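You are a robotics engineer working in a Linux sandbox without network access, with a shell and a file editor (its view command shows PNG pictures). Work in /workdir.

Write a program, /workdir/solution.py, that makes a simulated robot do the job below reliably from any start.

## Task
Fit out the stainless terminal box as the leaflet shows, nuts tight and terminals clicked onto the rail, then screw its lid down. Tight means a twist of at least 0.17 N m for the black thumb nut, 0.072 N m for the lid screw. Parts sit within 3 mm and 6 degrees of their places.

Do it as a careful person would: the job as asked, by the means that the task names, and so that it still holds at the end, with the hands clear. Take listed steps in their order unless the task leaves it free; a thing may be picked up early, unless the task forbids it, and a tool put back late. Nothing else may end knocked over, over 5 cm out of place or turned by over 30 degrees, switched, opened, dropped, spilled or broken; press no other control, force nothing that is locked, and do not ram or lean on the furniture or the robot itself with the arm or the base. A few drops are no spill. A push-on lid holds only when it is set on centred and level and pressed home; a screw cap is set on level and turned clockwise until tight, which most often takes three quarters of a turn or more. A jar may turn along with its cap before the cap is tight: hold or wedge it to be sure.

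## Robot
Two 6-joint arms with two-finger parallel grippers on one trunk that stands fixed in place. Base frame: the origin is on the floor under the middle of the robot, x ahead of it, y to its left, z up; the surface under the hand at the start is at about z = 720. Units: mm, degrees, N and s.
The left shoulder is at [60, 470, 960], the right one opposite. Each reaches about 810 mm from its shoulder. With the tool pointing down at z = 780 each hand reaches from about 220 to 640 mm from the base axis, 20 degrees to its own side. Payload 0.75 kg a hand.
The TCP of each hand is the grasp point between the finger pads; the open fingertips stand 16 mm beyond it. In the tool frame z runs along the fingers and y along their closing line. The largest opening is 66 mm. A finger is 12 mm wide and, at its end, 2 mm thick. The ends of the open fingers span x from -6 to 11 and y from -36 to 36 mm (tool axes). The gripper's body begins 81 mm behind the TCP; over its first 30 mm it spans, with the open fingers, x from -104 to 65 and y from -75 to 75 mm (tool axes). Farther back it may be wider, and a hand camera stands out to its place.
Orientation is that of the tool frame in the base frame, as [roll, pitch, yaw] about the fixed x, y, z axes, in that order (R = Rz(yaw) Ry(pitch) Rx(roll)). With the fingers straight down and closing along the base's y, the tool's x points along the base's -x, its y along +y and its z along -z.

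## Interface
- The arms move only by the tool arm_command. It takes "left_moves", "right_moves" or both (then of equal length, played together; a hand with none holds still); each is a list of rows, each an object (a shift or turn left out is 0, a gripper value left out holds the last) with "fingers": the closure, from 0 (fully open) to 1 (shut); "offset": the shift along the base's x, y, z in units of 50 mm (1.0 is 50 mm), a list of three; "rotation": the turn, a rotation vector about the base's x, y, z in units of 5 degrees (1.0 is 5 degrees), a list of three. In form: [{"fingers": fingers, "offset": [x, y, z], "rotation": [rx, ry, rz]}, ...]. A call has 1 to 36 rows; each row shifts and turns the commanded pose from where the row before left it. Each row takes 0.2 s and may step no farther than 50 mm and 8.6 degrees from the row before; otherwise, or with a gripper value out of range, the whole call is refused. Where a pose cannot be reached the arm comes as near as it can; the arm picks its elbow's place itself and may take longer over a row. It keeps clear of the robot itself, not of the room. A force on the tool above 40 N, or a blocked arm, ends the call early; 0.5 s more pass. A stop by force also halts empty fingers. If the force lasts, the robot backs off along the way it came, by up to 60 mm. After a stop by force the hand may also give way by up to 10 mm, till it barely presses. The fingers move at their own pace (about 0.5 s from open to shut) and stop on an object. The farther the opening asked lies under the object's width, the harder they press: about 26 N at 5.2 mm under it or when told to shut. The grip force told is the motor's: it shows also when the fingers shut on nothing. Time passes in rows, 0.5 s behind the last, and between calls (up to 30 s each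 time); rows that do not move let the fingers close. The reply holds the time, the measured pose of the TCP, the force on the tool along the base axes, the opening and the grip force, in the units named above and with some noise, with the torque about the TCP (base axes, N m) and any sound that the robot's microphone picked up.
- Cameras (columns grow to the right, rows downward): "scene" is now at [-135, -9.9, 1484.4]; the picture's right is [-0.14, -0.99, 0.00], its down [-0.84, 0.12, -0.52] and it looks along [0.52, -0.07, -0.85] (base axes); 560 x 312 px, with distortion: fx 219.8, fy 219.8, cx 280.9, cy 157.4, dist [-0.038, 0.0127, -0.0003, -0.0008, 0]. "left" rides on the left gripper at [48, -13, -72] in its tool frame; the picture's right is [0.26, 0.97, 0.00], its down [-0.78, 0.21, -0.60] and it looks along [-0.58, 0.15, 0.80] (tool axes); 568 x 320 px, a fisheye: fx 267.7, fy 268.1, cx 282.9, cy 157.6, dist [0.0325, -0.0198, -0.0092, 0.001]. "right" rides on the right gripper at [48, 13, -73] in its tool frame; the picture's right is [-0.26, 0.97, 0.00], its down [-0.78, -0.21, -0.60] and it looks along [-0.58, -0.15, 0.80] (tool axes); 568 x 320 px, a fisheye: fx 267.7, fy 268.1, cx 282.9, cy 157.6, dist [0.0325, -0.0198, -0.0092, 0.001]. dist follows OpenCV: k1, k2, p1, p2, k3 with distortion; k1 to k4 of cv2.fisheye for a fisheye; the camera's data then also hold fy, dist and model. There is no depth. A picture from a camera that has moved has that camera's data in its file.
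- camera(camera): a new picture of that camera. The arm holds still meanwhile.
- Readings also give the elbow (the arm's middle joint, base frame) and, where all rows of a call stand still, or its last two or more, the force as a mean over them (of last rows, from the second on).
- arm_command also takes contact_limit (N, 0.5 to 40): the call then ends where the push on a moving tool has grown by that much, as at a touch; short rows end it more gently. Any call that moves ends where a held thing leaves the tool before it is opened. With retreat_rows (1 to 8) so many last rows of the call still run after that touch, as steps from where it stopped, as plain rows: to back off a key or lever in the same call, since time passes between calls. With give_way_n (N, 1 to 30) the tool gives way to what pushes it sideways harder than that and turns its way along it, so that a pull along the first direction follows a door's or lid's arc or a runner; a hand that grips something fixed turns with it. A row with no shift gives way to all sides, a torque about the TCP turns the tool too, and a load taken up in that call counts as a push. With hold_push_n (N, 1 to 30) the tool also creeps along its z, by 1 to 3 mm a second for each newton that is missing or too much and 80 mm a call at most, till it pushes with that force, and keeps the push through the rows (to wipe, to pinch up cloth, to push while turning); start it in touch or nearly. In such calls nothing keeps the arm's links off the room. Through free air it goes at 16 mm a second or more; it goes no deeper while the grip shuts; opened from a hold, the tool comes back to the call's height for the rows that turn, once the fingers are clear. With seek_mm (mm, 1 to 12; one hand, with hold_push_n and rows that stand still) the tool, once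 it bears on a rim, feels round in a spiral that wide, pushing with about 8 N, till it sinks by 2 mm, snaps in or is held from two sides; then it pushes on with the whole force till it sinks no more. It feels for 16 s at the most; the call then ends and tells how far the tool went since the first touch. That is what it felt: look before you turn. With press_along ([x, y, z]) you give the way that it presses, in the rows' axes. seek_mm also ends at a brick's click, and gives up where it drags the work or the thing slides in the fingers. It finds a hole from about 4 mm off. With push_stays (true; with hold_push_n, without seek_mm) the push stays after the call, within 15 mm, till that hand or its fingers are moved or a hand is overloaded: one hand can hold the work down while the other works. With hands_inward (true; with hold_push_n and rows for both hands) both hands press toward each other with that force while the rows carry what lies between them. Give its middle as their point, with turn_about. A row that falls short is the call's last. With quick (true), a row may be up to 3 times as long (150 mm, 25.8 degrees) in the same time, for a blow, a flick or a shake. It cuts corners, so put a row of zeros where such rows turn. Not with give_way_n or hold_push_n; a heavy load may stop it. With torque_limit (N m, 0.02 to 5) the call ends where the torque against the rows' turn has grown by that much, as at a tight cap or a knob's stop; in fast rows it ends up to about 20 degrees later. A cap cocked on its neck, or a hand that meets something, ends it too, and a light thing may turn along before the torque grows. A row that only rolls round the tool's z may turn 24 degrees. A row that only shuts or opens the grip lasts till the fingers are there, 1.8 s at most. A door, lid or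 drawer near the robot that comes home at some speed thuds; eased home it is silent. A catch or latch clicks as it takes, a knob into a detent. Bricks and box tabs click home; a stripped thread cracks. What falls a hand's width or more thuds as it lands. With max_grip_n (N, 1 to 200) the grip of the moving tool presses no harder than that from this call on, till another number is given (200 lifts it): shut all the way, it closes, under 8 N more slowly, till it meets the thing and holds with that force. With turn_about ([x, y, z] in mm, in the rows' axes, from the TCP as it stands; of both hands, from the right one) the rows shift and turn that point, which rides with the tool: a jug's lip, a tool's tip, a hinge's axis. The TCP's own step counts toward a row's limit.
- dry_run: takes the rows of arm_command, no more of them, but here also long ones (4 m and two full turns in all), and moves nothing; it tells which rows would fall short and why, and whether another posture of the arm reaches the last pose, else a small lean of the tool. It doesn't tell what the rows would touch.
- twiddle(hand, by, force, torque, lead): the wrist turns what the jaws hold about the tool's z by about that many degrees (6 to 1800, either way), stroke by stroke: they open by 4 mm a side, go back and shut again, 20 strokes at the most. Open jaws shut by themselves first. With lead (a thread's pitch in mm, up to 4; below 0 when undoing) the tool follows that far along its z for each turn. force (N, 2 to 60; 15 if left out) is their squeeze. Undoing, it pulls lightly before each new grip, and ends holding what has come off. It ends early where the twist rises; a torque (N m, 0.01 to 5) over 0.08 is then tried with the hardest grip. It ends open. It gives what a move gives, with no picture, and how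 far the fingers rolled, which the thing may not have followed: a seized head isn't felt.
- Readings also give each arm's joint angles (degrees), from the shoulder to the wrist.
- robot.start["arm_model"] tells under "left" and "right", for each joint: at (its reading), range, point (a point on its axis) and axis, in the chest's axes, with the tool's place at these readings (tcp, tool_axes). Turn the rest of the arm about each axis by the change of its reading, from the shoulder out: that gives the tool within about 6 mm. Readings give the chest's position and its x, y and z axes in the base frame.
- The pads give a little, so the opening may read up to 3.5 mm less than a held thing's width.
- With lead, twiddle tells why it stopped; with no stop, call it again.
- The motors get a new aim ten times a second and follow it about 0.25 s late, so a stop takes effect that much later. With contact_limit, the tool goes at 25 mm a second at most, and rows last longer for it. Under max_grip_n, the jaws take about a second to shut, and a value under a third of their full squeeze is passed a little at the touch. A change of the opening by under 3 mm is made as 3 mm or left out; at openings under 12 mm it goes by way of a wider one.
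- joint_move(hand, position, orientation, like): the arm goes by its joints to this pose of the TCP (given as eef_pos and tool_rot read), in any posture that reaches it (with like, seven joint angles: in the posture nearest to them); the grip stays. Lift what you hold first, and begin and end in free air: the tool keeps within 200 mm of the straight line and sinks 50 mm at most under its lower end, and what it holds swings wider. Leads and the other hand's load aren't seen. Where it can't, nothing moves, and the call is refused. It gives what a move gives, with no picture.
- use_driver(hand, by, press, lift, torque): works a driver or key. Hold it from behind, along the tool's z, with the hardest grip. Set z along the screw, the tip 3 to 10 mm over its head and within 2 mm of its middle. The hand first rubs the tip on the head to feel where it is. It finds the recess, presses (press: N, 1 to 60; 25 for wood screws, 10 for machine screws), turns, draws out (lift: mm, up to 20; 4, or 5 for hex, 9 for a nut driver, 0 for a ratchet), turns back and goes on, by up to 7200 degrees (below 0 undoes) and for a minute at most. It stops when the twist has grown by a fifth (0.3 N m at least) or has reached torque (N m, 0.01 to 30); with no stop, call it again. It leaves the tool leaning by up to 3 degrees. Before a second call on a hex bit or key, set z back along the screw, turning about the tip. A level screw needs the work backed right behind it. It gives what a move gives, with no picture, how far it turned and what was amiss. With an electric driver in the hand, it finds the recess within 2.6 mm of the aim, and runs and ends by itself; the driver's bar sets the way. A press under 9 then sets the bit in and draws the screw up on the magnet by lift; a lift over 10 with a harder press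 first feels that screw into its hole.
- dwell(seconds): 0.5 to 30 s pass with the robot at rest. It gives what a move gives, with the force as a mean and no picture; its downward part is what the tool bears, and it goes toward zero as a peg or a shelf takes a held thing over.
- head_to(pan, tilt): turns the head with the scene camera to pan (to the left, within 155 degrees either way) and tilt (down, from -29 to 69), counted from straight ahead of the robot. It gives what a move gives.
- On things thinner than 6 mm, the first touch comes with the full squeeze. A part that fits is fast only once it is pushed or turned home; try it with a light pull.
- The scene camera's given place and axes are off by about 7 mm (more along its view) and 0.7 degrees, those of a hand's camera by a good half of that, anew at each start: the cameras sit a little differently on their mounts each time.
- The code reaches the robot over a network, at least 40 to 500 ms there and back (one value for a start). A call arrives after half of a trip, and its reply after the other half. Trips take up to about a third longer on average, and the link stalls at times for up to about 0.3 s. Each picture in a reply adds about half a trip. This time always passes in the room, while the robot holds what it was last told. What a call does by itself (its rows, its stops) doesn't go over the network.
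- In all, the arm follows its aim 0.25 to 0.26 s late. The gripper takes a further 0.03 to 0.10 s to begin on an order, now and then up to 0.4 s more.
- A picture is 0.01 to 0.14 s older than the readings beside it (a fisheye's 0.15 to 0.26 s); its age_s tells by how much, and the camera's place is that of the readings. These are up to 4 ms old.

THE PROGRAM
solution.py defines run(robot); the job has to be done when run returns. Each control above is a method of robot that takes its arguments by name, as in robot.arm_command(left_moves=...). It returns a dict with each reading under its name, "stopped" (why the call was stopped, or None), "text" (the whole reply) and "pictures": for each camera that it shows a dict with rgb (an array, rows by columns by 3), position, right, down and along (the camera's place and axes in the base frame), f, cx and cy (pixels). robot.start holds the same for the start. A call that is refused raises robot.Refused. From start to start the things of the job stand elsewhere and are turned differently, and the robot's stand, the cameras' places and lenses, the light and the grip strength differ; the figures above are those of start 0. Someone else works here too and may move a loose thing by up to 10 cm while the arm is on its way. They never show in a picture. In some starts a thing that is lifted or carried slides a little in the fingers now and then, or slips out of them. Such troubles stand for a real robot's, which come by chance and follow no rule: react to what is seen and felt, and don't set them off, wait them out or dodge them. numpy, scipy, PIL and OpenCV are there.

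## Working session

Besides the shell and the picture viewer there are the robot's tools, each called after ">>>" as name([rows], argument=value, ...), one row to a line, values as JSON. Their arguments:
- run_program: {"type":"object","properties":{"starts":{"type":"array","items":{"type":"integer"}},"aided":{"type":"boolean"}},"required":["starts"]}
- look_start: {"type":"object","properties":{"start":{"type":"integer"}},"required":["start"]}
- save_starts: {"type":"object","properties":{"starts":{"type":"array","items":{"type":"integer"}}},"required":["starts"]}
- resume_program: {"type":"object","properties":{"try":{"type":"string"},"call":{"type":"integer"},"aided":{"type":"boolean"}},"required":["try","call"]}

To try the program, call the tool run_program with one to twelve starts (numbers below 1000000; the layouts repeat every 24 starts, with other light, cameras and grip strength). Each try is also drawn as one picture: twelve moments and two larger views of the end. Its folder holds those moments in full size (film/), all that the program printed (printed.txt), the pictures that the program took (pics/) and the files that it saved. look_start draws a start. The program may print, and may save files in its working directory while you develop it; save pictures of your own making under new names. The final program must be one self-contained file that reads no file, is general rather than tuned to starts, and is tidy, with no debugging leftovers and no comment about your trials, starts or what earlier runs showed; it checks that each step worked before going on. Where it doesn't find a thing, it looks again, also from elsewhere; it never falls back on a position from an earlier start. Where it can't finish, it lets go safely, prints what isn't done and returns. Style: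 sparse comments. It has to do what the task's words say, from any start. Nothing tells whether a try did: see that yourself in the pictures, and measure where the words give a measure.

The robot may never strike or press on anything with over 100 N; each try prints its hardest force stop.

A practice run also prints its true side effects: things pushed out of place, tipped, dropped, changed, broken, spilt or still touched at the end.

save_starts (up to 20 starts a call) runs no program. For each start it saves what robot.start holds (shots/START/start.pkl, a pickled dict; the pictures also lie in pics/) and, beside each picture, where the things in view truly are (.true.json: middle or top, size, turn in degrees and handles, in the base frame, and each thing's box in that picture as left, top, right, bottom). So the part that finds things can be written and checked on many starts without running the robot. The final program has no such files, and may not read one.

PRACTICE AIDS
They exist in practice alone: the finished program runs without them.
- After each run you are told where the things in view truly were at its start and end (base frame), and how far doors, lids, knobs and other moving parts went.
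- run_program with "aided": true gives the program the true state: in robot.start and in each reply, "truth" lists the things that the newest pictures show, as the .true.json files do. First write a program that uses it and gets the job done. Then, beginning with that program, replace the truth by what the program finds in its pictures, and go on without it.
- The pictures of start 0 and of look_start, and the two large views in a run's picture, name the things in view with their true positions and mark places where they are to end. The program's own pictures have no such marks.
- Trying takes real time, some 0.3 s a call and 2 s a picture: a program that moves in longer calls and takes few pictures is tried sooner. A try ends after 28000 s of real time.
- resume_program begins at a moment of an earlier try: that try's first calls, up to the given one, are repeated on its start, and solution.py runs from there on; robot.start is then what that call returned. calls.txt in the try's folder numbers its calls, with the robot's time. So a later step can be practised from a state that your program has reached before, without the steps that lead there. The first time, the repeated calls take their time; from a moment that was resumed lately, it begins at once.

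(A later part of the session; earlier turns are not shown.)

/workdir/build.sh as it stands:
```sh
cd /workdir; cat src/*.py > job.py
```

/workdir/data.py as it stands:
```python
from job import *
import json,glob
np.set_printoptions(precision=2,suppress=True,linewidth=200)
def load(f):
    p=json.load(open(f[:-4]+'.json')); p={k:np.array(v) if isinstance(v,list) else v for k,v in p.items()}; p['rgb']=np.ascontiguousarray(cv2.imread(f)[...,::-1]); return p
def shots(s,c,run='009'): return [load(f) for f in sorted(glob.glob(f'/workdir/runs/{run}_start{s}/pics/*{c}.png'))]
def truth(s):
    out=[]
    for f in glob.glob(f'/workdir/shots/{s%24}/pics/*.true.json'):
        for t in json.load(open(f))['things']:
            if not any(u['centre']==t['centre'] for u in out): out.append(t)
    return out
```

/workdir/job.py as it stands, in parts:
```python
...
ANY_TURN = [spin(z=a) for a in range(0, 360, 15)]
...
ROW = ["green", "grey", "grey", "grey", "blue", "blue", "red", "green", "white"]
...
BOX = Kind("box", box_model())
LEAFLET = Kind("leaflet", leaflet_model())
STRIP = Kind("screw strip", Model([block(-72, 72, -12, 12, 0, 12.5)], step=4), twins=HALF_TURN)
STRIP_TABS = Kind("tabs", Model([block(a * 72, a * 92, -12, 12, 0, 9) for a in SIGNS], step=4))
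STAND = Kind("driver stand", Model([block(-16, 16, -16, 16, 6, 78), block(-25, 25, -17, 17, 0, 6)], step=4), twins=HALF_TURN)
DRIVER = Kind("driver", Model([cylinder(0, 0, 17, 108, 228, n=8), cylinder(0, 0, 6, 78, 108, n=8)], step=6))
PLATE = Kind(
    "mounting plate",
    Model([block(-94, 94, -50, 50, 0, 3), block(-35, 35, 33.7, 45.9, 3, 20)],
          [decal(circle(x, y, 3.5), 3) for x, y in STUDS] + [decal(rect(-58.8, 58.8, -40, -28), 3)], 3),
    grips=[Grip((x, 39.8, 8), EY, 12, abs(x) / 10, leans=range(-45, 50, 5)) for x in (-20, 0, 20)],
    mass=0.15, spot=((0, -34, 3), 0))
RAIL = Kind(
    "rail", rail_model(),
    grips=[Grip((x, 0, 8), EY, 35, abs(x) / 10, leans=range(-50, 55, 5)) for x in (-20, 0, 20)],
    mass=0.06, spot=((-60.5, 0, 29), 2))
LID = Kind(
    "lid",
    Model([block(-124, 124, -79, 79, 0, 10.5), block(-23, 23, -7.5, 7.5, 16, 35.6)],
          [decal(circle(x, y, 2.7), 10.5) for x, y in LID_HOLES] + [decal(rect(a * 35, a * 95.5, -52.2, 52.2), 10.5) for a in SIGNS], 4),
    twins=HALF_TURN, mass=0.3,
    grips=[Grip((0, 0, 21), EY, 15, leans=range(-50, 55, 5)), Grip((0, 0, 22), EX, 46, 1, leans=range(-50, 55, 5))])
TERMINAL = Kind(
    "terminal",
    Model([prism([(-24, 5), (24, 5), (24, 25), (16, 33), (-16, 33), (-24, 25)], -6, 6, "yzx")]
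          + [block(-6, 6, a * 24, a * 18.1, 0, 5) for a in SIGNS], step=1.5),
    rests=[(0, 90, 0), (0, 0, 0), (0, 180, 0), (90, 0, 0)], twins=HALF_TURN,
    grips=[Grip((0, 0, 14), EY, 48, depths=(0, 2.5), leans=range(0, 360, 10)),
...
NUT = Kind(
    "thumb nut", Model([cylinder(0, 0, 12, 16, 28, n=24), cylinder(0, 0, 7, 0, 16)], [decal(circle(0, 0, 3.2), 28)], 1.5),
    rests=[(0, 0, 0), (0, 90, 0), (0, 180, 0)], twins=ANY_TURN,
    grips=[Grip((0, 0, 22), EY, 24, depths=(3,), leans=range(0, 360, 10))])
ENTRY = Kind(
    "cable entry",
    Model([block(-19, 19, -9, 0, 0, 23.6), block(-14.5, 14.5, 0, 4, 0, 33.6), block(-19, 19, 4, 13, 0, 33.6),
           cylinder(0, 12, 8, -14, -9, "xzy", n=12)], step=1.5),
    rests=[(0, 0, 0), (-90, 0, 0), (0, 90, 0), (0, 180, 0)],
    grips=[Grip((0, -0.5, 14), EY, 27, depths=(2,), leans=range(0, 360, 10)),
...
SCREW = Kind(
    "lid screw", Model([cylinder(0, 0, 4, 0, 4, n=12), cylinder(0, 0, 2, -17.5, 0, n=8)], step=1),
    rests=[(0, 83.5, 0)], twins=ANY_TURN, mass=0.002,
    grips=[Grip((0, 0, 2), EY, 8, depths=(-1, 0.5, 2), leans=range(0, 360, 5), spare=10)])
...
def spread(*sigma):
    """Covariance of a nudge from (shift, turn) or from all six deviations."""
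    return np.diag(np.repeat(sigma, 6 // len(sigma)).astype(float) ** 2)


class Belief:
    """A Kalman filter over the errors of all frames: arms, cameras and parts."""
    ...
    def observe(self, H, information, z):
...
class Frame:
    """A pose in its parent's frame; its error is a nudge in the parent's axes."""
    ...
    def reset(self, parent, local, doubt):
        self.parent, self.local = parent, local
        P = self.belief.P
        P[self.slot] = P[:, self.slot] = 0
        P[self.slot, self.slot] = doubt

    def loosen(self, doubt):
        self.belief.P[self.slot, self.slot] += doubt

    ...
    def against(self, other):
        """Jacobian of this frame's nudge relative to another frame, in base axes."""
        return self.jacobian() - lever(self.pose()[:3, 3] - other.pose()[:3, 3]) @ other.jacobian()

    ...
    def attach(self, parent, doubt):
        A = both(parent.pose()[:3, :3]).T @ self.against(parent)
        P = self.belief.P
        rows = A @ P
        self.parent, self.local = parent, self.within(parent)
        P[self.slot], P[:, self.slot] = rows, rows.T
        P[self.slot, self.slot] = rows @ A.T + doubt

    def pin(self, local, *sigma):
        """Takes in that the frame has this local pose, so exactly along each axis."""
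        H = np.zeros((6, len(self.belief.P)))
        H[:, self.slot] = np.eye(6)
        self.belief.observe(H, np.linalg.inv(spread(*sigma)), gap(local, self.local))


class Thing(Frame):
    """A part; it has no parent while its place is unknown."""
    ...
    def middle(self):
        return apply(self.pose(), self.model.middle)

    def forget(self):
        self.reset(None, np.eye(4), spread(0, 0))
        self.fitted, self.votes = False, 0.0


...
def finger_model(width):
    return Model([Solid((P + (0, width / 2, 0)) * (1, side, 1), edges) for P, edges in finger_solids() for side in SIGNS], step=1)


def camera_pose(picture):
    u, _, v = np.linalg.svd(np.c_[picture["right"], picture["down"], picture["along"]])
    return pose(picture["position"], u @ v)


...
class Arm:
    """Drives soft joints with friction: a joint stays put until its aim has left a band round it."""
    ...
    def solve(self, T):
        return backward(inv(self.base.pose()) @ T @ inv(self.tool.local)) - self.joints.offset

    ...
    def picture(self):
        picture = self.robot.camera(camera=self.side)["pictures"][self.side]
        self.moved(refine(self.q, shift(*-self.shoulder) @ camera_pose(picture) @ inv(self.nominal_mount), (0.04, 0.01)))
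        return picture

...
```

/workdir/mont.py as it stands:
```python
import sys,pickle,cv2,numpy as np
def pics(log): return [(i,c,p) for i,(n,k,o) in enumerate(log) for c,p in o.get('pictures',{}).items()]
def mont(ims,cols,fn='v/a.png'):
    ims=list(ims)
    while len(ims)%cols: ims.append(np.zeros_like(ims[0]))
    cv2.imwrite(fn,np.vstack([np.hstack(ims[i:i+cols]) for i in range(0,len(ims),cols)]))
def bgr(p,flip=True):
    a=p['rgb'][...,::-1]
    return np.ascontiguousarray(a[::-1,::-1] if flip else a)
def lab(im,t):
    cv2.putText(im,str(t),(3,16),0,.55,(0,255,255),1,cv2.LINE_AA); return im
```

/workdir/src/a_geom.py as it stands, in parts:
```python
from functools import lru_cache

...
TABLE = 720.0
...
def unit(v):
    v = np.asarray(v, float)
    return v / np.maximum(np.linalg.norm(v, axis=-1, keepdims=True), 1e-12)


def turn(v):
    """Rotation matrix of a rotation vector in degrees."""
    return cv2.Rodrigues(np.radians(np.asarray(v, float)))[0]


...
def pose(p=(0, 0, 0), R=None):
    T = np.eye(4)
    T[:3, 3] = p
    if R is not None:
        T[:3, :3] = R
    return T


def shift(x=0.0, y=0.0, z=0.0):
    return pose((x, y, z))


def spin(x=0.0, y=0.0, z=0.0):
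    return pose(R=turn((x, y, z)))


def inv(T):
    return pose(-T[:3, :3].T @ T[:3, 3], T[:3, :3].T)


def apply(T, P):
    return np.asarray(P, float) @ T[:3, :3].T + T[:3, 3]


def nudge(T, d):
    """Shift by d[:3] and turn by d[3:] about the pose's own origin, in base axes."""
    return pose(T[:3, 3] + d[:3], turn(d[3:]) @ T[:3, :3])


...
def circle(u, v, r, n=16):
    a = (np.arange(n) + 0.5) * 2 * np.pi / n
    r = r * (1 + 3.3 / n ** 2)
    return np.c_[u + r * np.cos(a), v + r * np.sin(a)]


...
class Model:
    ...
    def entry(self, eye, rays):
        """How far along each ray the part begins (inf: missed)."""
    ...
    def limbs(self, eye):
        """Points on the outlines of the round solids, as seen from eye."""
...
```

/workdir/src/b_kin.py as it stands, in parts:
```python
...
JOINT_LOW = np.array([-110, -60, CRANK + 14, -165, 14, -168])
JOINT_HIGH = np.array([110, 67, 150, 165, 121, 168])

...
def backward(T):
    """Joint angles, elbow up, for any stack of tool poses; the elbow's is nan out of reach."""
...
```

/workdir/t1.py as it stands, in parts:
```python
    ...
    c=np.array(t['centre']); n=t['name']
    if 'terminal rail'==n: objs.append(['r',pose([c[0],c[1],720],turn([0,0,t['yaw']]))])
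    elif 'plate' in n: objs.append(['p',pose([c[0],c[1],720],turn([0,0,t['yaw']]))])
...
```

```bash
cd /workdir; sed -i 's/JOINT_HIGH = np.array(\[110, 67,/JOINT_HIGH = np.array([110, 68,/' src/b_kin.py
cat > src/f_see.py <<'E'


# ---------------------------------------------------------------- pictures

CHROMA = {"plain": (0.39, 0.0), "green": (-0.35, -0.6), "blue": (-0.1, 0.53), "red": (1.4, -0.07), "orange": (1.03, -0.9)}


def smooth(image, sigma):
    return cv2.GaussianBlur(image.astype(np.float32), (0, 0), sigma)


def grow(mask, radius):
    return cv2.dilate(mask.astype(np.uint8), cv2.getStructuringElement(cv2.MORPH_ELLIPSE, (2 * radius + 1,) * 2)) > 0


class View:
    """A picture with the frame of its camera; screens are the (model, frame) pairs of the robot in it."""

    def __init__(self, picture, eye, screens=()):
        self.rgb, self.eye, self.screens = np.asarray(picture["rgb"]), eye, list(screens)
        self.f = np.array([picture["f"], picture.get("fy", picture["f"])])
        self.c = np.array([picture["cx"], picture["cy"]])
        self.fisheye = picture.get("model") == "fisheye"
        k = np.asarray(picture.get("dist", np.zeros(5)), float)
        self.bend = np.r_[(k[:4] if self.fisheye else k[[0, 1, 4]])[::-1], 1]
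        self.size = np.array(self.rgb.shape[1::-1])
        self.image = smooth(self.rgb, 0.6)
        self.noise = 1.5 * np.median(np.linalg.norm(np.diff(self.image[::4], axis=1), axis=2))

    def pixels(self, Q):
        """Where points of the camera's frame fall."""
        r = np.hypot(Q[..., 0], Q[..., 1]) + 1e-9
        t = np.minimum(np.arctan2(r, Q[..., 2]), 1.25 if self.fisheye else 1.05)
        t = t if self.fisheye else np.tan(t)
        return Q[..., :2] * (t * np.polyval(self.bend, t * t) / r)[..., None] * self.f + self.c

    def project(self, W):
        return self.pixels(apply(inv(self.eye.pose()), W))

    def rays(self, U):
        x = (U - self.c) / self.f
        t = d = np.linalg.norm(x, axis=-1, keepdims=True) + 1e-9
        for _ in range(5):
            t = d / np.polyval(self.bend, t * t)
        t = t if self.fisheye else np.arctan(t)
        return np.concatenate([np.sin(t) * x / d, np.cos(t)], -1) @ self.eye.pose()[:3, :3].T

    def on_level(self, U, z):
        eye, rays = self.eye.pose()[:3, 3], self.rays(U)
        return eye + rays * (z - eye[2]) / np.minimum(rays[..., 2:], -0.05)

    def inside(self, U, margin=3):
        ok = ((U > margin) & (U < self.size - 1 - margin)).all(-1)
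        return ok & (np.linalg.norm((U - self.c) / self.f, axis=-1) < 1.02) if self.fisheye else ok

    def distance(self, point):
        return np.linalg.norm(point - self.eye.pose()[:3, 3])

    def faces(self, thing):
        Q = apply(inv(self.eye.pose()), thing.middle())
        reach = thing.model.radius / np.linalg.norm(Q)
        return reach > 0.7 or (Q[2] > 0 and self.inside(self.pixels(Q), -1.2 * reach * self.f[0]) if reach < 0.2
                               else self.inside(self.project(apply(thing.pose(), thing.model.corners))).any())

    def silhouette(self, model, T, corner=(0, 0), size=None, zoom=1):
        mask = np.zeros((self.size if size is None else size)[::-1] * zoom, np.uint8)
        M = inv(self.eye.pose()) @ T
        for solid in model.solids:
            Q = apply(M, solid.points)
            if model.radius > 40:
                Q = ((Q[:, None] + Q) / 2).reshape(-1, 3)
            Q = Q[Q[:, 2] > 0]
            if len(Q) > 2:
                U = (self.pixels(Q) - corner + 0.5) * zoom - 0.5
                cv2.fillConvexPoly(mask, cv2.convexHull(np.round(U * 16).astype(np.int32)), 255, cv2.LINE_8, 4)
        return cv2.resize(mask, None, fx=1 / zoom, fy=1 / zoom, interpolation=cv2.INTER_AREA).astype(np.float32) / 255

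    @cached_property
    def grid(self):
        return np.stack(np.meshgrid(*map(np.arange, self.size)), -1).astype(np.float32)

    @cached_property
    def blind(self):
        return grow(sum((self.silhouette(m, f.pose()) for m, f in self.screens), ~self.inside(self.grid, 0)) > 0, 3)

    @cached_property
    def tones(self):
        """Log red/green, blue/green and brightness against the mat nearby, and the mat itself."""
        log = np.log(self.image + 4)
        tones = np.dstack([log[..., 0] - log[..., 1], log[..., 2] - log[..., 1], log[..., 1]])
        mat = (np.abs(tones[..., 0] + 0.44) < 0.24) & (np.abs(tones[..., 1] - 0.03) < 0.24) & (self.image[..., 1] > 45)
        mat = ~grow(~mat, 2)
        usual = np.median(tones[mat], axis=0) if mat.sum() > 200 else np.array([-0.41, 0.01, 4.9])
        small = cv2.resize(np.dstack([(tones - usual) * mat[..., None], mat]).astype(np.float32), None, fx=0.25, fy=0.25, interpolation=cv2.INTER_AREA)
        near = cv2.resize(smooth(small, 7), tuple(self.size))
        return (tones - usual - near[..., :3] / (near[..., 3:] + 0.02)).astype(np.float32), mat

    def evidence(self, colour):
        """How much each pixel looks like a part of this colour, from 0 to 1."""
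        u, v, light = np.moveaxis(self.tones[0], 2, 0)
        if colour == "pale":
            return np.clip((u - 0.2) / 0.1, 0, 1) * np.clip((light - 0.1) / 0.15, 0, 1) * (u < 0.75)
        a, b = CHROMA.get(colour, CHROMA["plain"])
        share, off = (u * a + v * b) / (a * a + b * b), np.abs(u * b - v * a) / np.hypot(a, b)
        found = np.clip(2.5 * share - (0.45 if colour == "steel" else 0.75), 0, 1) * (share < 2) * np.clip(2 - off / (0.11 + 0.14 * np.hypot(a, b)), 0, 1)
        return np.maximum(found, (light < -1.2) & (colour not in CHROMA)).astype(np.float32)

    @cached_property
    def edge_maps(self):
        """For eight directions of the normal: how clearly an edge runs through each pixel."""
        gx, gy = (cv2.Sobel(self.image, -1, *d) / 8 for d in ((1, 0), (0, 1)))
        xx, xy, yy = (gx * gx).sum(2), (gx * gy).sum(2), (gy * gy).sum(2)
        across = [np.sqrt(np.abs(xx * np.cos(a) ** 2 + xy * np.sin(2 * a) + yy * np.sin(a) ** 2)) for a in np.arange(8) * np.pi / 8]
        return np.array([np.maximum(across[i] - across[i - 4], 0) / (across[i] + 5 + self.noise) for i in range(8)], np.float32)

    def nearest_edges(self, U, normals, window):
        """Offset and strength of the likeliest edge along each normal."""
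        s = np.arange(-np.ceil(window.max()) - 1, np.ceil(window.max()) + 1.1, 0.5)
        X = U[:, None] + s[:, None] * normals[:, None]
        along = normals[:, None, ::-1] * (1, -1)
        profile = sum(cv2.remap(self.image, (X + k * along).astype(np.float32), None, cv2.INTER_CUBIC, borderMode=cv2.BORDER_REPLICATE)
                      for k in (-0.8, 0, 0.8)) / 3
        slope = np.linalg.norm(profile[:, 2:] - profile[:, :-2], axis=2)
        left, mid, right, s = slope[:, :-2], slope[:, 1:-1], slope[:, 2:], s[2:-2]
        score = np.minimum(mid, 20 + 0.1 * mid) * (mid >= left) * (mid > right) * np.exp(-(s / window[:, None]) ** 2) * (np.abs(s) <= window[:, None])
        at = np.arange(len(U)), score.argmax(1)
        fine = 0.25 * (left[at] - right[at]) / np.minimum(left[at] - 2 * mid[at] + right[at], -1e-6)
        return s[at[1]] + np.clip(fine, -0.3, 0.3), mid[at] * (score[at] > 0)


# ---------------------------------------------------------------- fitting a part's edges

def edge_points(view, model, T, screens, most=500):
    """Points of the model's edges that the camera sees, with their directions and outward senses."""
    eye = view.eye.pose()[:3, 3]
    I = inv(T)
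    own = apply(I, eye)
    limb, axis = model.limbs(own)
    P, D = np.r_[model.P, limb], np.r_[model.T, axis]
    slack = np.r_[np.full(len(model.P), 0.25), np.full(len(limb), 3.0)]
    U, normals = view_normals(view, T, P, D)
    sight = P - own
    reach = np.linalg.norm(sight, axis=1)
    k = np.flatnonzero(view.inside(U) & (np.abs((sight * D).sum(1)) < 0.96 * reach))
    k = k[model.entry(own, sight[k]) > 1 - slack[k] / reach[k]]
    k = k[np.unique(np.c_[U[k] // 2, np.arctan2(*normals[k].T) % np.pi * 2 // 1], axis=0, return_index=True)[1]]
    k = k[::len(k) // (2 * most) + 1]
    sides = [view.rays(U[k] + s * normals[k]) for s in (0.5, -0.5, 2.5, -2.5)]
    clear = np.ones(len(k), bool)
    for other, frame in screens:
        J = inv(frame.pose())
        for rays in sides[2:]:
            clear &= other.entry(apply(J, eye), rays @ J[:3, :3].T) > reach[k] - 1.5
    ahead, behind = (np.isfinite(model.entry(own, rays @ I[:3, :3].T)) for rays in sides[:2])
    outward = behind.astype(float) - ahead
    return P[k][clear], D[k][clear], outward[clear]


def view_normals(view, T, P, D):
    M = inv(view.eye.pose()) @ T
    U = view.pixels(apply(M, P))
    return U, unit(view.pixels(apply(M, P + 0.1 * D)) - U)[:, ::-1] * (-1, 1)


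def pixel_jacobian(view, T, P):
    """Pixels per nudge of the part, for each point: n x 2 x 6."""
    W = apply(T, P)
    moved = view.project(W + 0.01 * np.eye(4, 3)[:, None])
    G = np.moveaxis(moved[:3] - moved[3], 0, 2) / 0.01
    return np.concatenate([G, np.radians(np.cross((W - T[:3, 3])[:, None], G))], 2)


def rough_fits(view, T, P, D, doubt, budget=12000, keep=3):
    """The nudges, out of a grid over the doubt, that best lay the points on edges."""
    P, D = P[::len(P) // 110 + 1], D[::len(P) // 110 + 1]
    root = np.linalg.cholesky(doubt + 1e-9 * np.eye(6))
    _, size, modes = np.linalg.svd(pixel_jacobian(view, T, P).reshape(-1, 6) @ root / np.sqrt(len(P)), full_matrices=False)
    step = next(s for s in 1.5 * 1.15 ** np.arange(60) if np.prod(2 * (3.2 * size // s) + 1) < budget)
    counts = (3.2 * size // step).astype(int)
    grid = np.stack(np.meshgrid(*[np.arange(-n, n + 1) for n in counts], indexing="ij"), -1).reshape(-1, 6)
    weird = ((grid * step / size) ** 2).sum(1)
    grid, weird = grid[weird < 14], weird[weird < 14]
    nudges = (grid * step / size) @ modes @ root.T
    I = inv(view.eye.pose())
    R = I[:3, :3] @ Rotation.from_rotvec(nudges[:, 3:], degrees=True).as_matrix() @ T[:3, :3]
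    U = view.pixels((P @ np.swapaxes(R, 1, 2) + apply(I, T[:3, 3] + nudges[:, :3])[:, None]).astype(np.float32))
    U = np.clip(U.round().astype(np.int32), 0, view.size - 1)
    normals = view_normals(view, T, P, D)[1]
    facing = np.round(np.arctan2(normals[:, 1], normals[:, 0]) * 8 / np.pi).astype(int) % 8
    maps = view.edge_maps
    if step > 2.2:
        maps = np.array([cv2.dilate(m, np.ones((2 * int(step / 2.2) + 1,) * 2, np.uint8)) for m in maps])
    score = maps[facing, U[..., 1], U[..., 0]].mean(1) - 0.004 * weird
    found = []
    for _ in range(keep):
        best = score.argmax()
        if np.isfinite(score[best]):
            found.append(nudges[best])
            score[np.abs(grid - grid[best]).max(1) < 2] = -np.inf
    return found, step


class Fit:
    """A pose of a model laid on the edges of a picture, starting from T nudged by d."""

    def __init__(self, view, T, points, doubt, d=np.zeros(6), first=3.0):
        P, D, outward = points
        prior = np.zeros((7, 7))
        prior[:6, :6], prior[6, 6] = np.linalg.inv(doubt + 1e-6 * np.eye(6)), 1 / 0.2 ** 2
        x = np.r_[d, 0.0]
        for window in [w for w in (7.0, 4.5, 3.0, 2.0) if w < first * 1.3] + [1.5, 1.5]:
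            now = nudge(T, x[:6])
            U, normals = view_normals(view, now, P, D)
            offset, strength = view.nearest_edges(U, normals, np.full(len(P), window))
            J = np.c_[np.einsum("ni,nij->nj", normals, pixel_jacobian(view, now, P)), outward]
            seen = offset + J[:, :6] @ x[:6]
            trust = np.clip((strength - 1 - view.noise) / 16, 0, 1)
            for _ in range(3):
                miss = seen - J @ x
                weight = trust / (1 + (miss / (0.25 * window)) ** 2) / (0.35 * window) ** 2
                information, pull = J.T @ (J * weight[:, None]), J.T @ (weight * seen)
                x = np.linalg.solve(information + prior, pull)
        good = np.clip(3 * trust, 0, 1) * (np.abs(seen - J @ x) < 0.7)
        self.quality = np.average(good, weights=0.4 + np.abs(outward))
        self.d, self.pose, self.oddness = x[:6], nudge(T, x[:6]), x @ prior @ x
        share = information[:6, 6] / (information[6, 6] + prior[6, 6])
        self.information = information[:6, :6] - np.outer(share, information[6, :6]) + 1e-6 * np.eye(6)
        self.z = np.linalg.solve(self.information, pull[:6] - share * pull[6])


def track(view, frame, model, screens, least=0.5, search=True, budget=12000):
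    """Corrects the belief by the model's edges; None where too little of it is in sight."""
    T, H = frame.pose(), frame.against(view.eye)
    doubt = H @ frame.belief.P @ H.T
    points = edge_points(view, model, T, screens)
    if len(points[0]) < 16:
        return None
    J = pixel_jacobian(view, T, points[0])
    blur = np.sqrt(np.einsum("nij,jk,nik->", J, doubt, J) / len(J))
    if blur < 1.0 or not search:
        fits = [Fit(view, T, points, doubt, first=min(3.0, 1.2 + 2 * blur))]
    else:
        nudges, step = rough_fits(view, T, *points[:2], doubt, budget)
        fits = []
        for d in nudges:
            points = edge_points(view, model, nudge(T, d), screens) if blur > 2.5 else points
            if len(points[0]) >= 16:
                fits.append(Fit(view, T, points, doubt, d, step))
    fit = max(fits, key=lambda f: f.quality - 0.004 * f.oddness, default=None)
    if fit is None or fit.quality < least or fit.oddness > 30:
        return False
    sight = apply(T, model.middle) - view.eye.pose()[:3, 3]
    far = np.linalg.norm(sight)
    noise = spread(0.05 + 0.0007 * far, 0.05 + 0.06 * far / model.radius)
    noise[:3, :3] += 0.003 ** 2 * np.outer(sight, sight)
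    frame.belief.observe(H, np.linalg.solve(np.eye(6) + fit.information @ noise, fit.information), fit.z)
    return True


# ---------------------------------------------------------------- finding a part by its colour and outline

class Patch:
    """The evidence for one colour round a place in a picture."""

    def __init__(self, view, evidence, hidden, centre, half):
        self.view, self.size, self.corner = view, np.array([2 * half + 1] * 2), np.round(centre).astype(int) - half
        move = np.array([[1, 0, -self.corner[0]], [0, 1, -self.corner[1]]], np.float32)
        self.open = cv2.warpAffine((~hidden).astype(np.float32), move, tuple(self.size))
        self.evidence = cv2.warpAffine(evidence, move, tuple(self.size)) * self.open

    def match(self, model, T, slide=0):
        """How well the silhouette fits, at the best of small shifts, and that shift."""
        shape = self.view.silhouette(model, T, self.corner + slide, self.size - 2 * slide, 3 if self.size[0] < 90 else 1)
        area = shape.sum() + 1e-6
        rim = grow(shape > 0.3, int(2 + np.sqrt(area) / 9)) - shape
        if slide:
            hit, spill, seen = (cv2.matchTemplate(a, b, cv2.TM_CCORR) for a, b in ((self.evidence, shape), (self.evidence, rim), (self.open, shape)))
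        else:
            hit, spill, seen = (np.atleast_2d((a * b).sum()) for a, b in ((self.evidence, shape), (self.evidence, rim), (self.open, shape)))
        score = hit / (np.maximum(seen, 0.75 * area) + np.maximum(spill, 0) + 0.1 * (area - seen))
        at = np.unravel_index(score.argmax(), score.shape)
        return score[at], np.array(at[::-1]) - slide


def recognise(view, kind, evidence, hidden, centre, area, level=TABLE):
    """Score and pose of the resting part that best explains the blob at a pixel."""
    model = kind.model
    span = model.radius * view.f[0] / view.distance(view.on_level(centre, level + model.middle[2])) * (1.15 if view.fisheye else 1.4)
    slide = int(3 + 0.35 * span)
    patch = Patch(view, evidence, hidden, centre, int(1.15 * span) + slide + 3)
    tried = []
    for n, rest in enumerate(kind.rests):
        z = level + apply(rest, model.middle)[2]
        place = view.on_level(centre, z)
        upright = abs(rest[2, 2]) > 0.99
        yaws = np.arange(0, 360 / len(kind.twins) if upright else 360, 12)[:1 if upright and kind.twins is ANY_TURN else None]
        for yaw in yaws:
            T = shift(place[0], place[1], level) @ spin(z=yaw) @ rest
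            if yaw == 0 and area < 0.3 * view.silhouette(model, T, patch.corner, patch.size).sum():
                break
            score, moved = patch.match(model, T, slide)
            tried.append((score - 0.04 * min(n, 1), shift(*view.on_level(centre + moved, z) - place) @ T))
            if yaw == 60 and max(t[0] for t in tried[-6:]) < 0.35 and kind.model.radius < 40:
                break
    best = (0.0, None)
    for score, T in sorted(tried, key=lambda t: -t[0])[:4]:
        points = edge_points(view, model, T, view.screens)
        if score > 0.45 and len(points[0]) >= 12:
            fit = Fit(view, T, points, spread(4, 4, 0.3, 0.3, 0.3, 8))
            better = patch.match(model, fit.pose)[0]
            total = (0.75 * max(better, score - 0.03) + 0.25 * fit.quality) - 0.03 * (abs(abs(T[2, 2]) - abs(kind.rests[0][2, 2])) > 0.5)
            best = max(best, (total, fit.pose if better > score - 0.08 else T), key=lambda b: b[0])
    return best


def blobs(evidence, hidden, least):
    """Middle and area of each patch of evidence, the largest first."""
    mask = cv2.morphologyEx(((evidence > 0.5) & ~hidden).astype(np.uint8), cv2.MORPH_CLOSE, np.ones((3, 3), np.uint8))
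    _, labels, stats, middles = cv2.connectedComponentsWithStats(mask)
    order = [i for i in np.argsort(-stats[:, 4]) if i and stats[i, 4] >= least]
    return [(middles[i], labels == i) for i in order[:25]]
E
sed -i 's/^from functools import lru_cache/from functools import cached_property, lru_cache/' src/a_geom.py
cat > src/g_scene.py <<'E'


# ---------------------------------------------------------------- the bench and all that is on it

class Bench:
    """What is known of the work: keeps the things' poses up with the pictures."""

    def __init__(self, robot):
        self.robot, self.belief = robot, Belief()
        self.world = Frame(self.belief)
        self.arms = [Arm(robot, self.belief, self.world, side) for side in ("right", "left")]

        def make(kind, colour, count=1):
            return [Thing(self.belief, kind, colour) for _ in range(count)]

        (self.box,), (self.leaflet,) = make(BOX, "steel"), make(LEAFLET, "pale")
        (self.plate,), (self.rail,), (self.lid,) = make(PLATE, "orange"), make(RAIL, "steel"), make(LID, "steel")
        (self.strip,), (self.stand,) = make(STRIP, "pale"), make(STAND, "pale")
        self.terminals = [Thing(self.belief, TERMINAL, colour) for colour in ROW]
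        self.nuts, self.entries, self.screws = make(NUT, "black", 2), make(ENTRY, "black", 2), make(SCREW, "steel", 6)
        self.riders = {self.strip: make(STRIP_TABS, None)[0], self.stand: make(DRIVER, None)[0]}
        self.fixtures = [self.box, self.leaflet, self.stand, self.strip]
        self.parts = [self.plate, self.lid, self.rail] + self.terminals + self.entries + self.nuts + self.screws
        self.things = self.fixtures + self.parts + list(self.riders.values())
        self.mat = np.array([(150, -800), (1000, -800), (1000, 700), (150, 700)], np.float32)

    def known(self):
        return [t for t in self.things if t.parent is not None]

    def screens(self, view, thing):
        return view.screens + [(t.model, t) for t in self.known() if t is not thing and view.faces(t)]

    def look(self, arm, first=(), find=False):
        """Takes a picture with a hand's camera; tells for each thing in sight whether it was where expected."""
        view = View(arm.picture(), arm.camera, [(finger_model(round(arm.width, 1)), arm.tool)])
        view.q, view.arm = arm.q, arm
        return self.study(view, first, find)

    def study(self, view, first=(), find=False):
        self.view = view
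        fingers, tool = view.screens[0]
        if view.arm.held is None and view.arm.width > 25:
            track(view, tool, fingers, [], 0.6)
        things = [t for t in self.known() if t.colour and t is not self.leaflet and view.faces(t) and view.distance(t.middle()) < 420 + t.model.radius]
        seen = {}
        for thing in sorted(things, key=lambda t: (t not in first, view.distance(t.middle()) / t.model.radius))[:None if find else 8]:
            seen[thing] = self.follow(view, thing)
        if find:
            self.discover(view)
        return seen

    def follow(self, view, thing):
        loose = thing.parent is self.world and thing in self.parts
        screens = self.screens(view, thing)
        if loose:
            thing.loosen(spread(0.1, 0.1, 0, 0, 0, 3 / thing.model.radius))
        found = track(view, thing, thing.model, screens, 0.42 if thing.colour == "steel" else 0.55)
        if loose:
            score = self.likeness(view, thing)
            if score is not None and score < (0.45 if found else 0.6):
                thing.forget()
                return False
            if found:
                self.inspect(view, thing)
        return found

    def hidden(self, view, but=None):
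        masks = [view.silhouette(t.model, t.pose()) for t in self.known() if t is not but and view.faces(t)]
        return view.blind | grow(sum(masks, np.zeros(view.blind.shape)) > 0, 2)

    def likeness(self, view, thing):
        """How well the thing's colour fills its silhouette; None where much of it is hidden."""
        shape = view.silhouette(thing.model, thing.pose()) > 0.5
        shown = shape & ~view.blind
        for other in self.known():
            if other is not thing and view.faces(other) and view.distance(other.middle()) < view.distance(thing.middle()) + other.model.radius:
                shown &= view.silhouette(other.model, other.pose()) == 0
        if shown.sum() < max(25, 0.6 * shape.sum()) or not view.inside(view.project(thing.middle())):
            return None
        return view.evidence(thing.colour)[shown].mean() + (0.2 if thing.colour == "steel" else 0)

    def shade(self, view, model, T):
        shape = ~grow(view.silhouette(model, T) < 0.5, 1) & ~view.blind
        return np.percentile(view.tones[0][..., 2][shape], 65) if shape.any() else 0.0

    def inspect(self, view, thing):
        """Gathers what the outline does not tell: grey or white, and which end is which."""
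        if thing.colour in ("grey", "white"):
            thing.shades.append(self.shade(view, thing.model, thing.pose()))
        if thing.kind.spot:
            point, channel = thing.kind.spot
            U = view.project(apply(thing.pose(), [point, apply(spin(z=180), point)]))
            if view.inside(U).all() and not view.blind[tuple(U.round().astype(int).T[::-1])].any():
                here, there = (cv2.getRectSubPix(view.tones[0][..., channel].copy(), (3, 3), tuple(u)).min() for u in U)
                thing.votes += (there - here) * 300 / view.distance(thing.middle())
                if thing.votes < 0:
                    thing.local, thing.votes = thing.local @ spin(z=180), -thing.votes

    def on_mat(self, view):
        mask = np.zeros(view.blind.shape, np.uint8)
        if view.tones[1].any():
            cv2.fillConvexPoly(mask, cv2.convexHull(cv2.findNonZero(view.tones[1].astype(np.uint8))), 1)
        return mask > 0

    def discover(self, view, among=None, reach=520):
        """Looks for the things whose place is unknown."""
        hidden, mat = self.hidden(view), self.on_mat(view)
        for colour in ("orange", "pale", "green", "blue", "red", "steel"):
            evidence = {c: view.evidence(c) for c in ((colour, "black") if colour == "steel" else (colour,))}
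            for _ in range(2):
                found = False
                for centre, blob in blobs(evidence[colour] * mat, hidden, 14):
                    missing = {(t.kind, t.colour): t for t in reversed(among or self.things) if t.parent is None and t.colour
                               and (t.colour == colour or colour == "steel" and t.colour in ("grey", "white", "black"))}
                    if missing and view.distance(view.on_level(centre, TABLE)) < reach and (blob & ~hidden).sum() > 0.6 * blob.sum():
                        thing = self.name_blob(view, missing, evidence, hidden, centre, blob)
                        if thing:
                            found, hidden = True, self.hidden(view)
                if not found:
                    break

    def name_blob(self, view, missing, evidence, hidden, centre, blob):
        light = np.percentile(view.tones[0][..., 2][blob], 60)
        scale = view.f[0] / view.distance(view.on_level(centre, TABLE))
        best = (0.0, None, None)
        for kind in dict.fromkeys(k for k, _ in missing):
            size = blob.sum() / (kind.model.radius * scale) ** 2
            dark = kind in (NUT, ENTRY)
            if size < 0.12 or size > 7 or (dark and light > -0.4) or (kind is TERMINAL and light < -0.55 and "steel" in evidence):
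                continue
            seeds = [centre]
            if size > 2.6 and kind.model.radius < 40 or not blob[tuple(centre.round().astype(int)[::-1])]:
                seeds.append(np.array(cv2.minMaxLoc(cv2.distanceTransform(blob.astype(np.uint8), cv2.DIST_L2, 3))[3], float))
            proof = evidence["black" if "black" in evidence and kind in (NUT, ENTRY, TERMINAL) else next(iter(evidence))]
            for seed in seeds:
                score, T = recognise(view, kind, proof, hidden, seed, blob.sum())
                best = max(best, (score + (0.07 if kind is SCREW else 0), T, kind), key=lambda b: b[0])
        score, T, kind = best
        if score < 0.7:
            return None
        options = [t for (k, _), t in missing.items() if k is kind]
        white = kind is TERMINAL and self.shade(view, kind.model, T) > 0.36
        thing = max(options, key=lambda t: (t.colour == "white") == white)
        self.settle(view, thing, T)
        return thing

    def settle(self, view, thing, T):
        """Enters a thing that rests on the table about at T."""
        thing.reset(view.eye, inv(view.eye.pose()) @ T, spread(0, 0))
        thing.attach(self.world, spread(3, 3, 20, 5, 5, 5))
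        thing.pin(thing.local, 1e3, 1e3, 0.15, 0.2, 0.2, 1e3)
        thing.shades = []
        if thing in self.riders:
            self.riders[thing].reset(thing, np.eye(4), spread(0, 0))
        if track(view, thing, thing.model, self.screens(view, thing), 0.4, search=False):
            self.inspect(view, thing)

    def overview(self, picture):
        """Finds the large things in a picture from the head."""
        view = View(picture, Frame(self.belief, self.world, camera_pose(picture), spread(5, 0.6)))
        if self.box.parent is None:
            self.box.reset(self.world, pose((480, 0, TABLE), turn((0, 0, -90))), spread(55, 60, 0.1, 0.05, 0.05, 3))
            if not track(view, self.box, BOX.model, [], 0.35, budget=40000):
                self.box.forget()
        self.discover(view, self.fixtures[1:] + self.parts[:3], 2000)
        return view
E
sh build.sh
cat > dev.py <<'E'
import pickle,time
from data import *
def draw(view,bench,z=2,flip=True):
    im=cv2.resize(view.rgb[...,::-1],None,fx=z,fy=z,interpolation=cv2.INTER_CUBIC)
    items=[(t.model,t,bench.screens(view,t)) for t in bench.known() if view.faces(t)]+[(m,f,[]) for m,f in view.screens[:1]]
    for m,f,sc in items:
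        P,D,o=edge_points(view,m,f.pose(),sc)
        for u,s in zip(view.project(apply(f.pose(),P)),o): cv2.circle(im,tuple(np.round(((u+.5)*z-.5)*16).astype(int)),8,(0,0,255) if s else (0,255,255),-1,cv2.LINE_AA,4)
    return np.ascontiguousarray(im[::-1,::-1]) if view.fisheye and flip else im
class Fake:
    def __init__(s,n): s.start=pickle.load(open(f'/workdir/shots/{n}/start.pkl','rb'))
    def camera(s,camera): return {'pictures':{camera:s.next}}
def feed(b,arm,p):
    b.robot.next=p; arm.moved(backward(shift(*-arm.shoulder)@camera_pose(p)@inv(arm.nominal_mount)))
NAME={'mounting plate':'mounting plate','terminal rail':'rail','cable entry':'cable entry','stainless lid':'lid','black thumb nut':'thumb nut','fuse terminal':'red terminal','end stop':'white terminal','stainless case':'box'}
def compare(b,tr):
    out=[]
    for t in tr:
        n=NAME.get(t['name'],t['name']); c=[u for u in b.known() if str(u)==n]
        if not c: out.append(f'MISS {n}{t["centre"]}'); continue
        u=min(c,key=lambda u:np.linalg.norm(u.middle()-t['centre'])); d=np.linalg.norm((u.middle()-t['centre']))
        if d>2.5: out.append(f'{n}{t["centre"]} off {d:.0f}')
    return out
E
cat > s1.py <<'E'
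from dev import *
from mont import mont,lab
import sys
ims=[]
for s in map(int,sys.argv[1:]):
    b=Bench(Fake(s)); t=time.time(); v=b.overview(shots(s,'scene')[-1])
    print(s,round(time.time()-t,1),[(str(u)[:5],*u.middle()[:2].round().astype(int).tolist()) for u in b.known() if u.colour],'missing',[str(u) for u in b.fixtures+b.parts[:3] if u.parent is None])
    ims.append(lab(draw(v,b)[60:480,200:940].copy(),s))
mont(ims[:6],2)
E
timeout 300 python3 s1.py 0 1 2 3 4 5 6 7 9 10 11
```

```text
0 3.1 [('box', 479, -47), ('screw', 563, -313), ('mount', 349, 294), ('lid', 563, 257), ('rail', 304, -24)] missing ['leaflet', 'driver stand']
1 4.8 [('box', 451, -101), ('leafl', 678, -129), ('screw', 530, -366), ('mount', 392, 302), ('lid', 620, 274), ('rail', 271, 65)] missing ['driver stand']
2 3.5 [('box', 407, -99), ('screw', 301, -47), ('mount', 284, 183), ('lid', 565, 267), ('rail', 486, -364)] missing ['leaflet', 'driver stand']
3 3.3 [('box', 473, 56), ('screw', 555, -209), ('mount', 339, 431), ('lid', 538, 379), ('rail', 284, 206)] missing ['leaflet', 'driver stand']
4 3.0 [('box', 469, 48), ('mount', 291, 253), ('lid', 558, 425), ('rail', 289, 42)] missing ['leaflet', 'driver stand', 'screw strip']
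5 2.6 [('box', 517, 48), ('screw', 603, -219), ('mount', 369, 365), ('lid', 581, 430), ('rail', 343, 146)] missing ['leaflet', 'driver stand']
6 2.9 [('box', 468, 55), ('screw', 551, -211), ('mount', 303, 345), ('lid', 505, 380), ('rail', 248, 102)] missing ['leaflet', 'driver stand']
7 3.6 [('box', 466, 52), ('screw', 295, 88), ('mount', 303, 347), ('lid', 493, 371), ('rail', 546, -212)] missing ['leaflet', 'driver stand']
9 3.1 [('box', 467, -42), ('screw', 282, -9), ('mount', 332, 227), ('lid', 587, 354), ('rail', 548, -304)] missing ['leaflet', 'driver stand']
10 3.3 [('box', 473, 46), ('screw', 558, -225), ('mount', 375, 316), ('lid', 633, 420), ('rail', 322, 98)] missing ['leaflet', 'driver stand']
11 3.9 [('box', 472, 2), ('screw', 557, -264), ('mount', 315, 351), ('lid', 592, 417), ('rail', 286, 125)] missing ['leaflet', 'driver stand']
```

```bash
cd /workdir
cat > s1b.py <<'E'
from dev import *
from mont import mont,lab
ims=[]
for s in (0,2,4):
    b=Bench(Fake(s)); v=b.overview(shots(s,'scene')[-1])
    c=lambda a:cv2.resize(a,None,fx=2,fy=2,interpolation=cv2.INTER_NEAREST)[60:480,300:900]
    ims+=[draw(v,b)[60:480,300:900],c((np.dstack([v.evidence('pale'),v.evidence('steel'),b.on_mat(v)*.4])*255).astype(np.uint8)),c(np.clip(v.tones[0][...,::-1]*[128,200,200]+128,0,255).astype(np.uint8))]
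mont(ims,3)
E
python3 s1b.py
```

```text
(no output)
```

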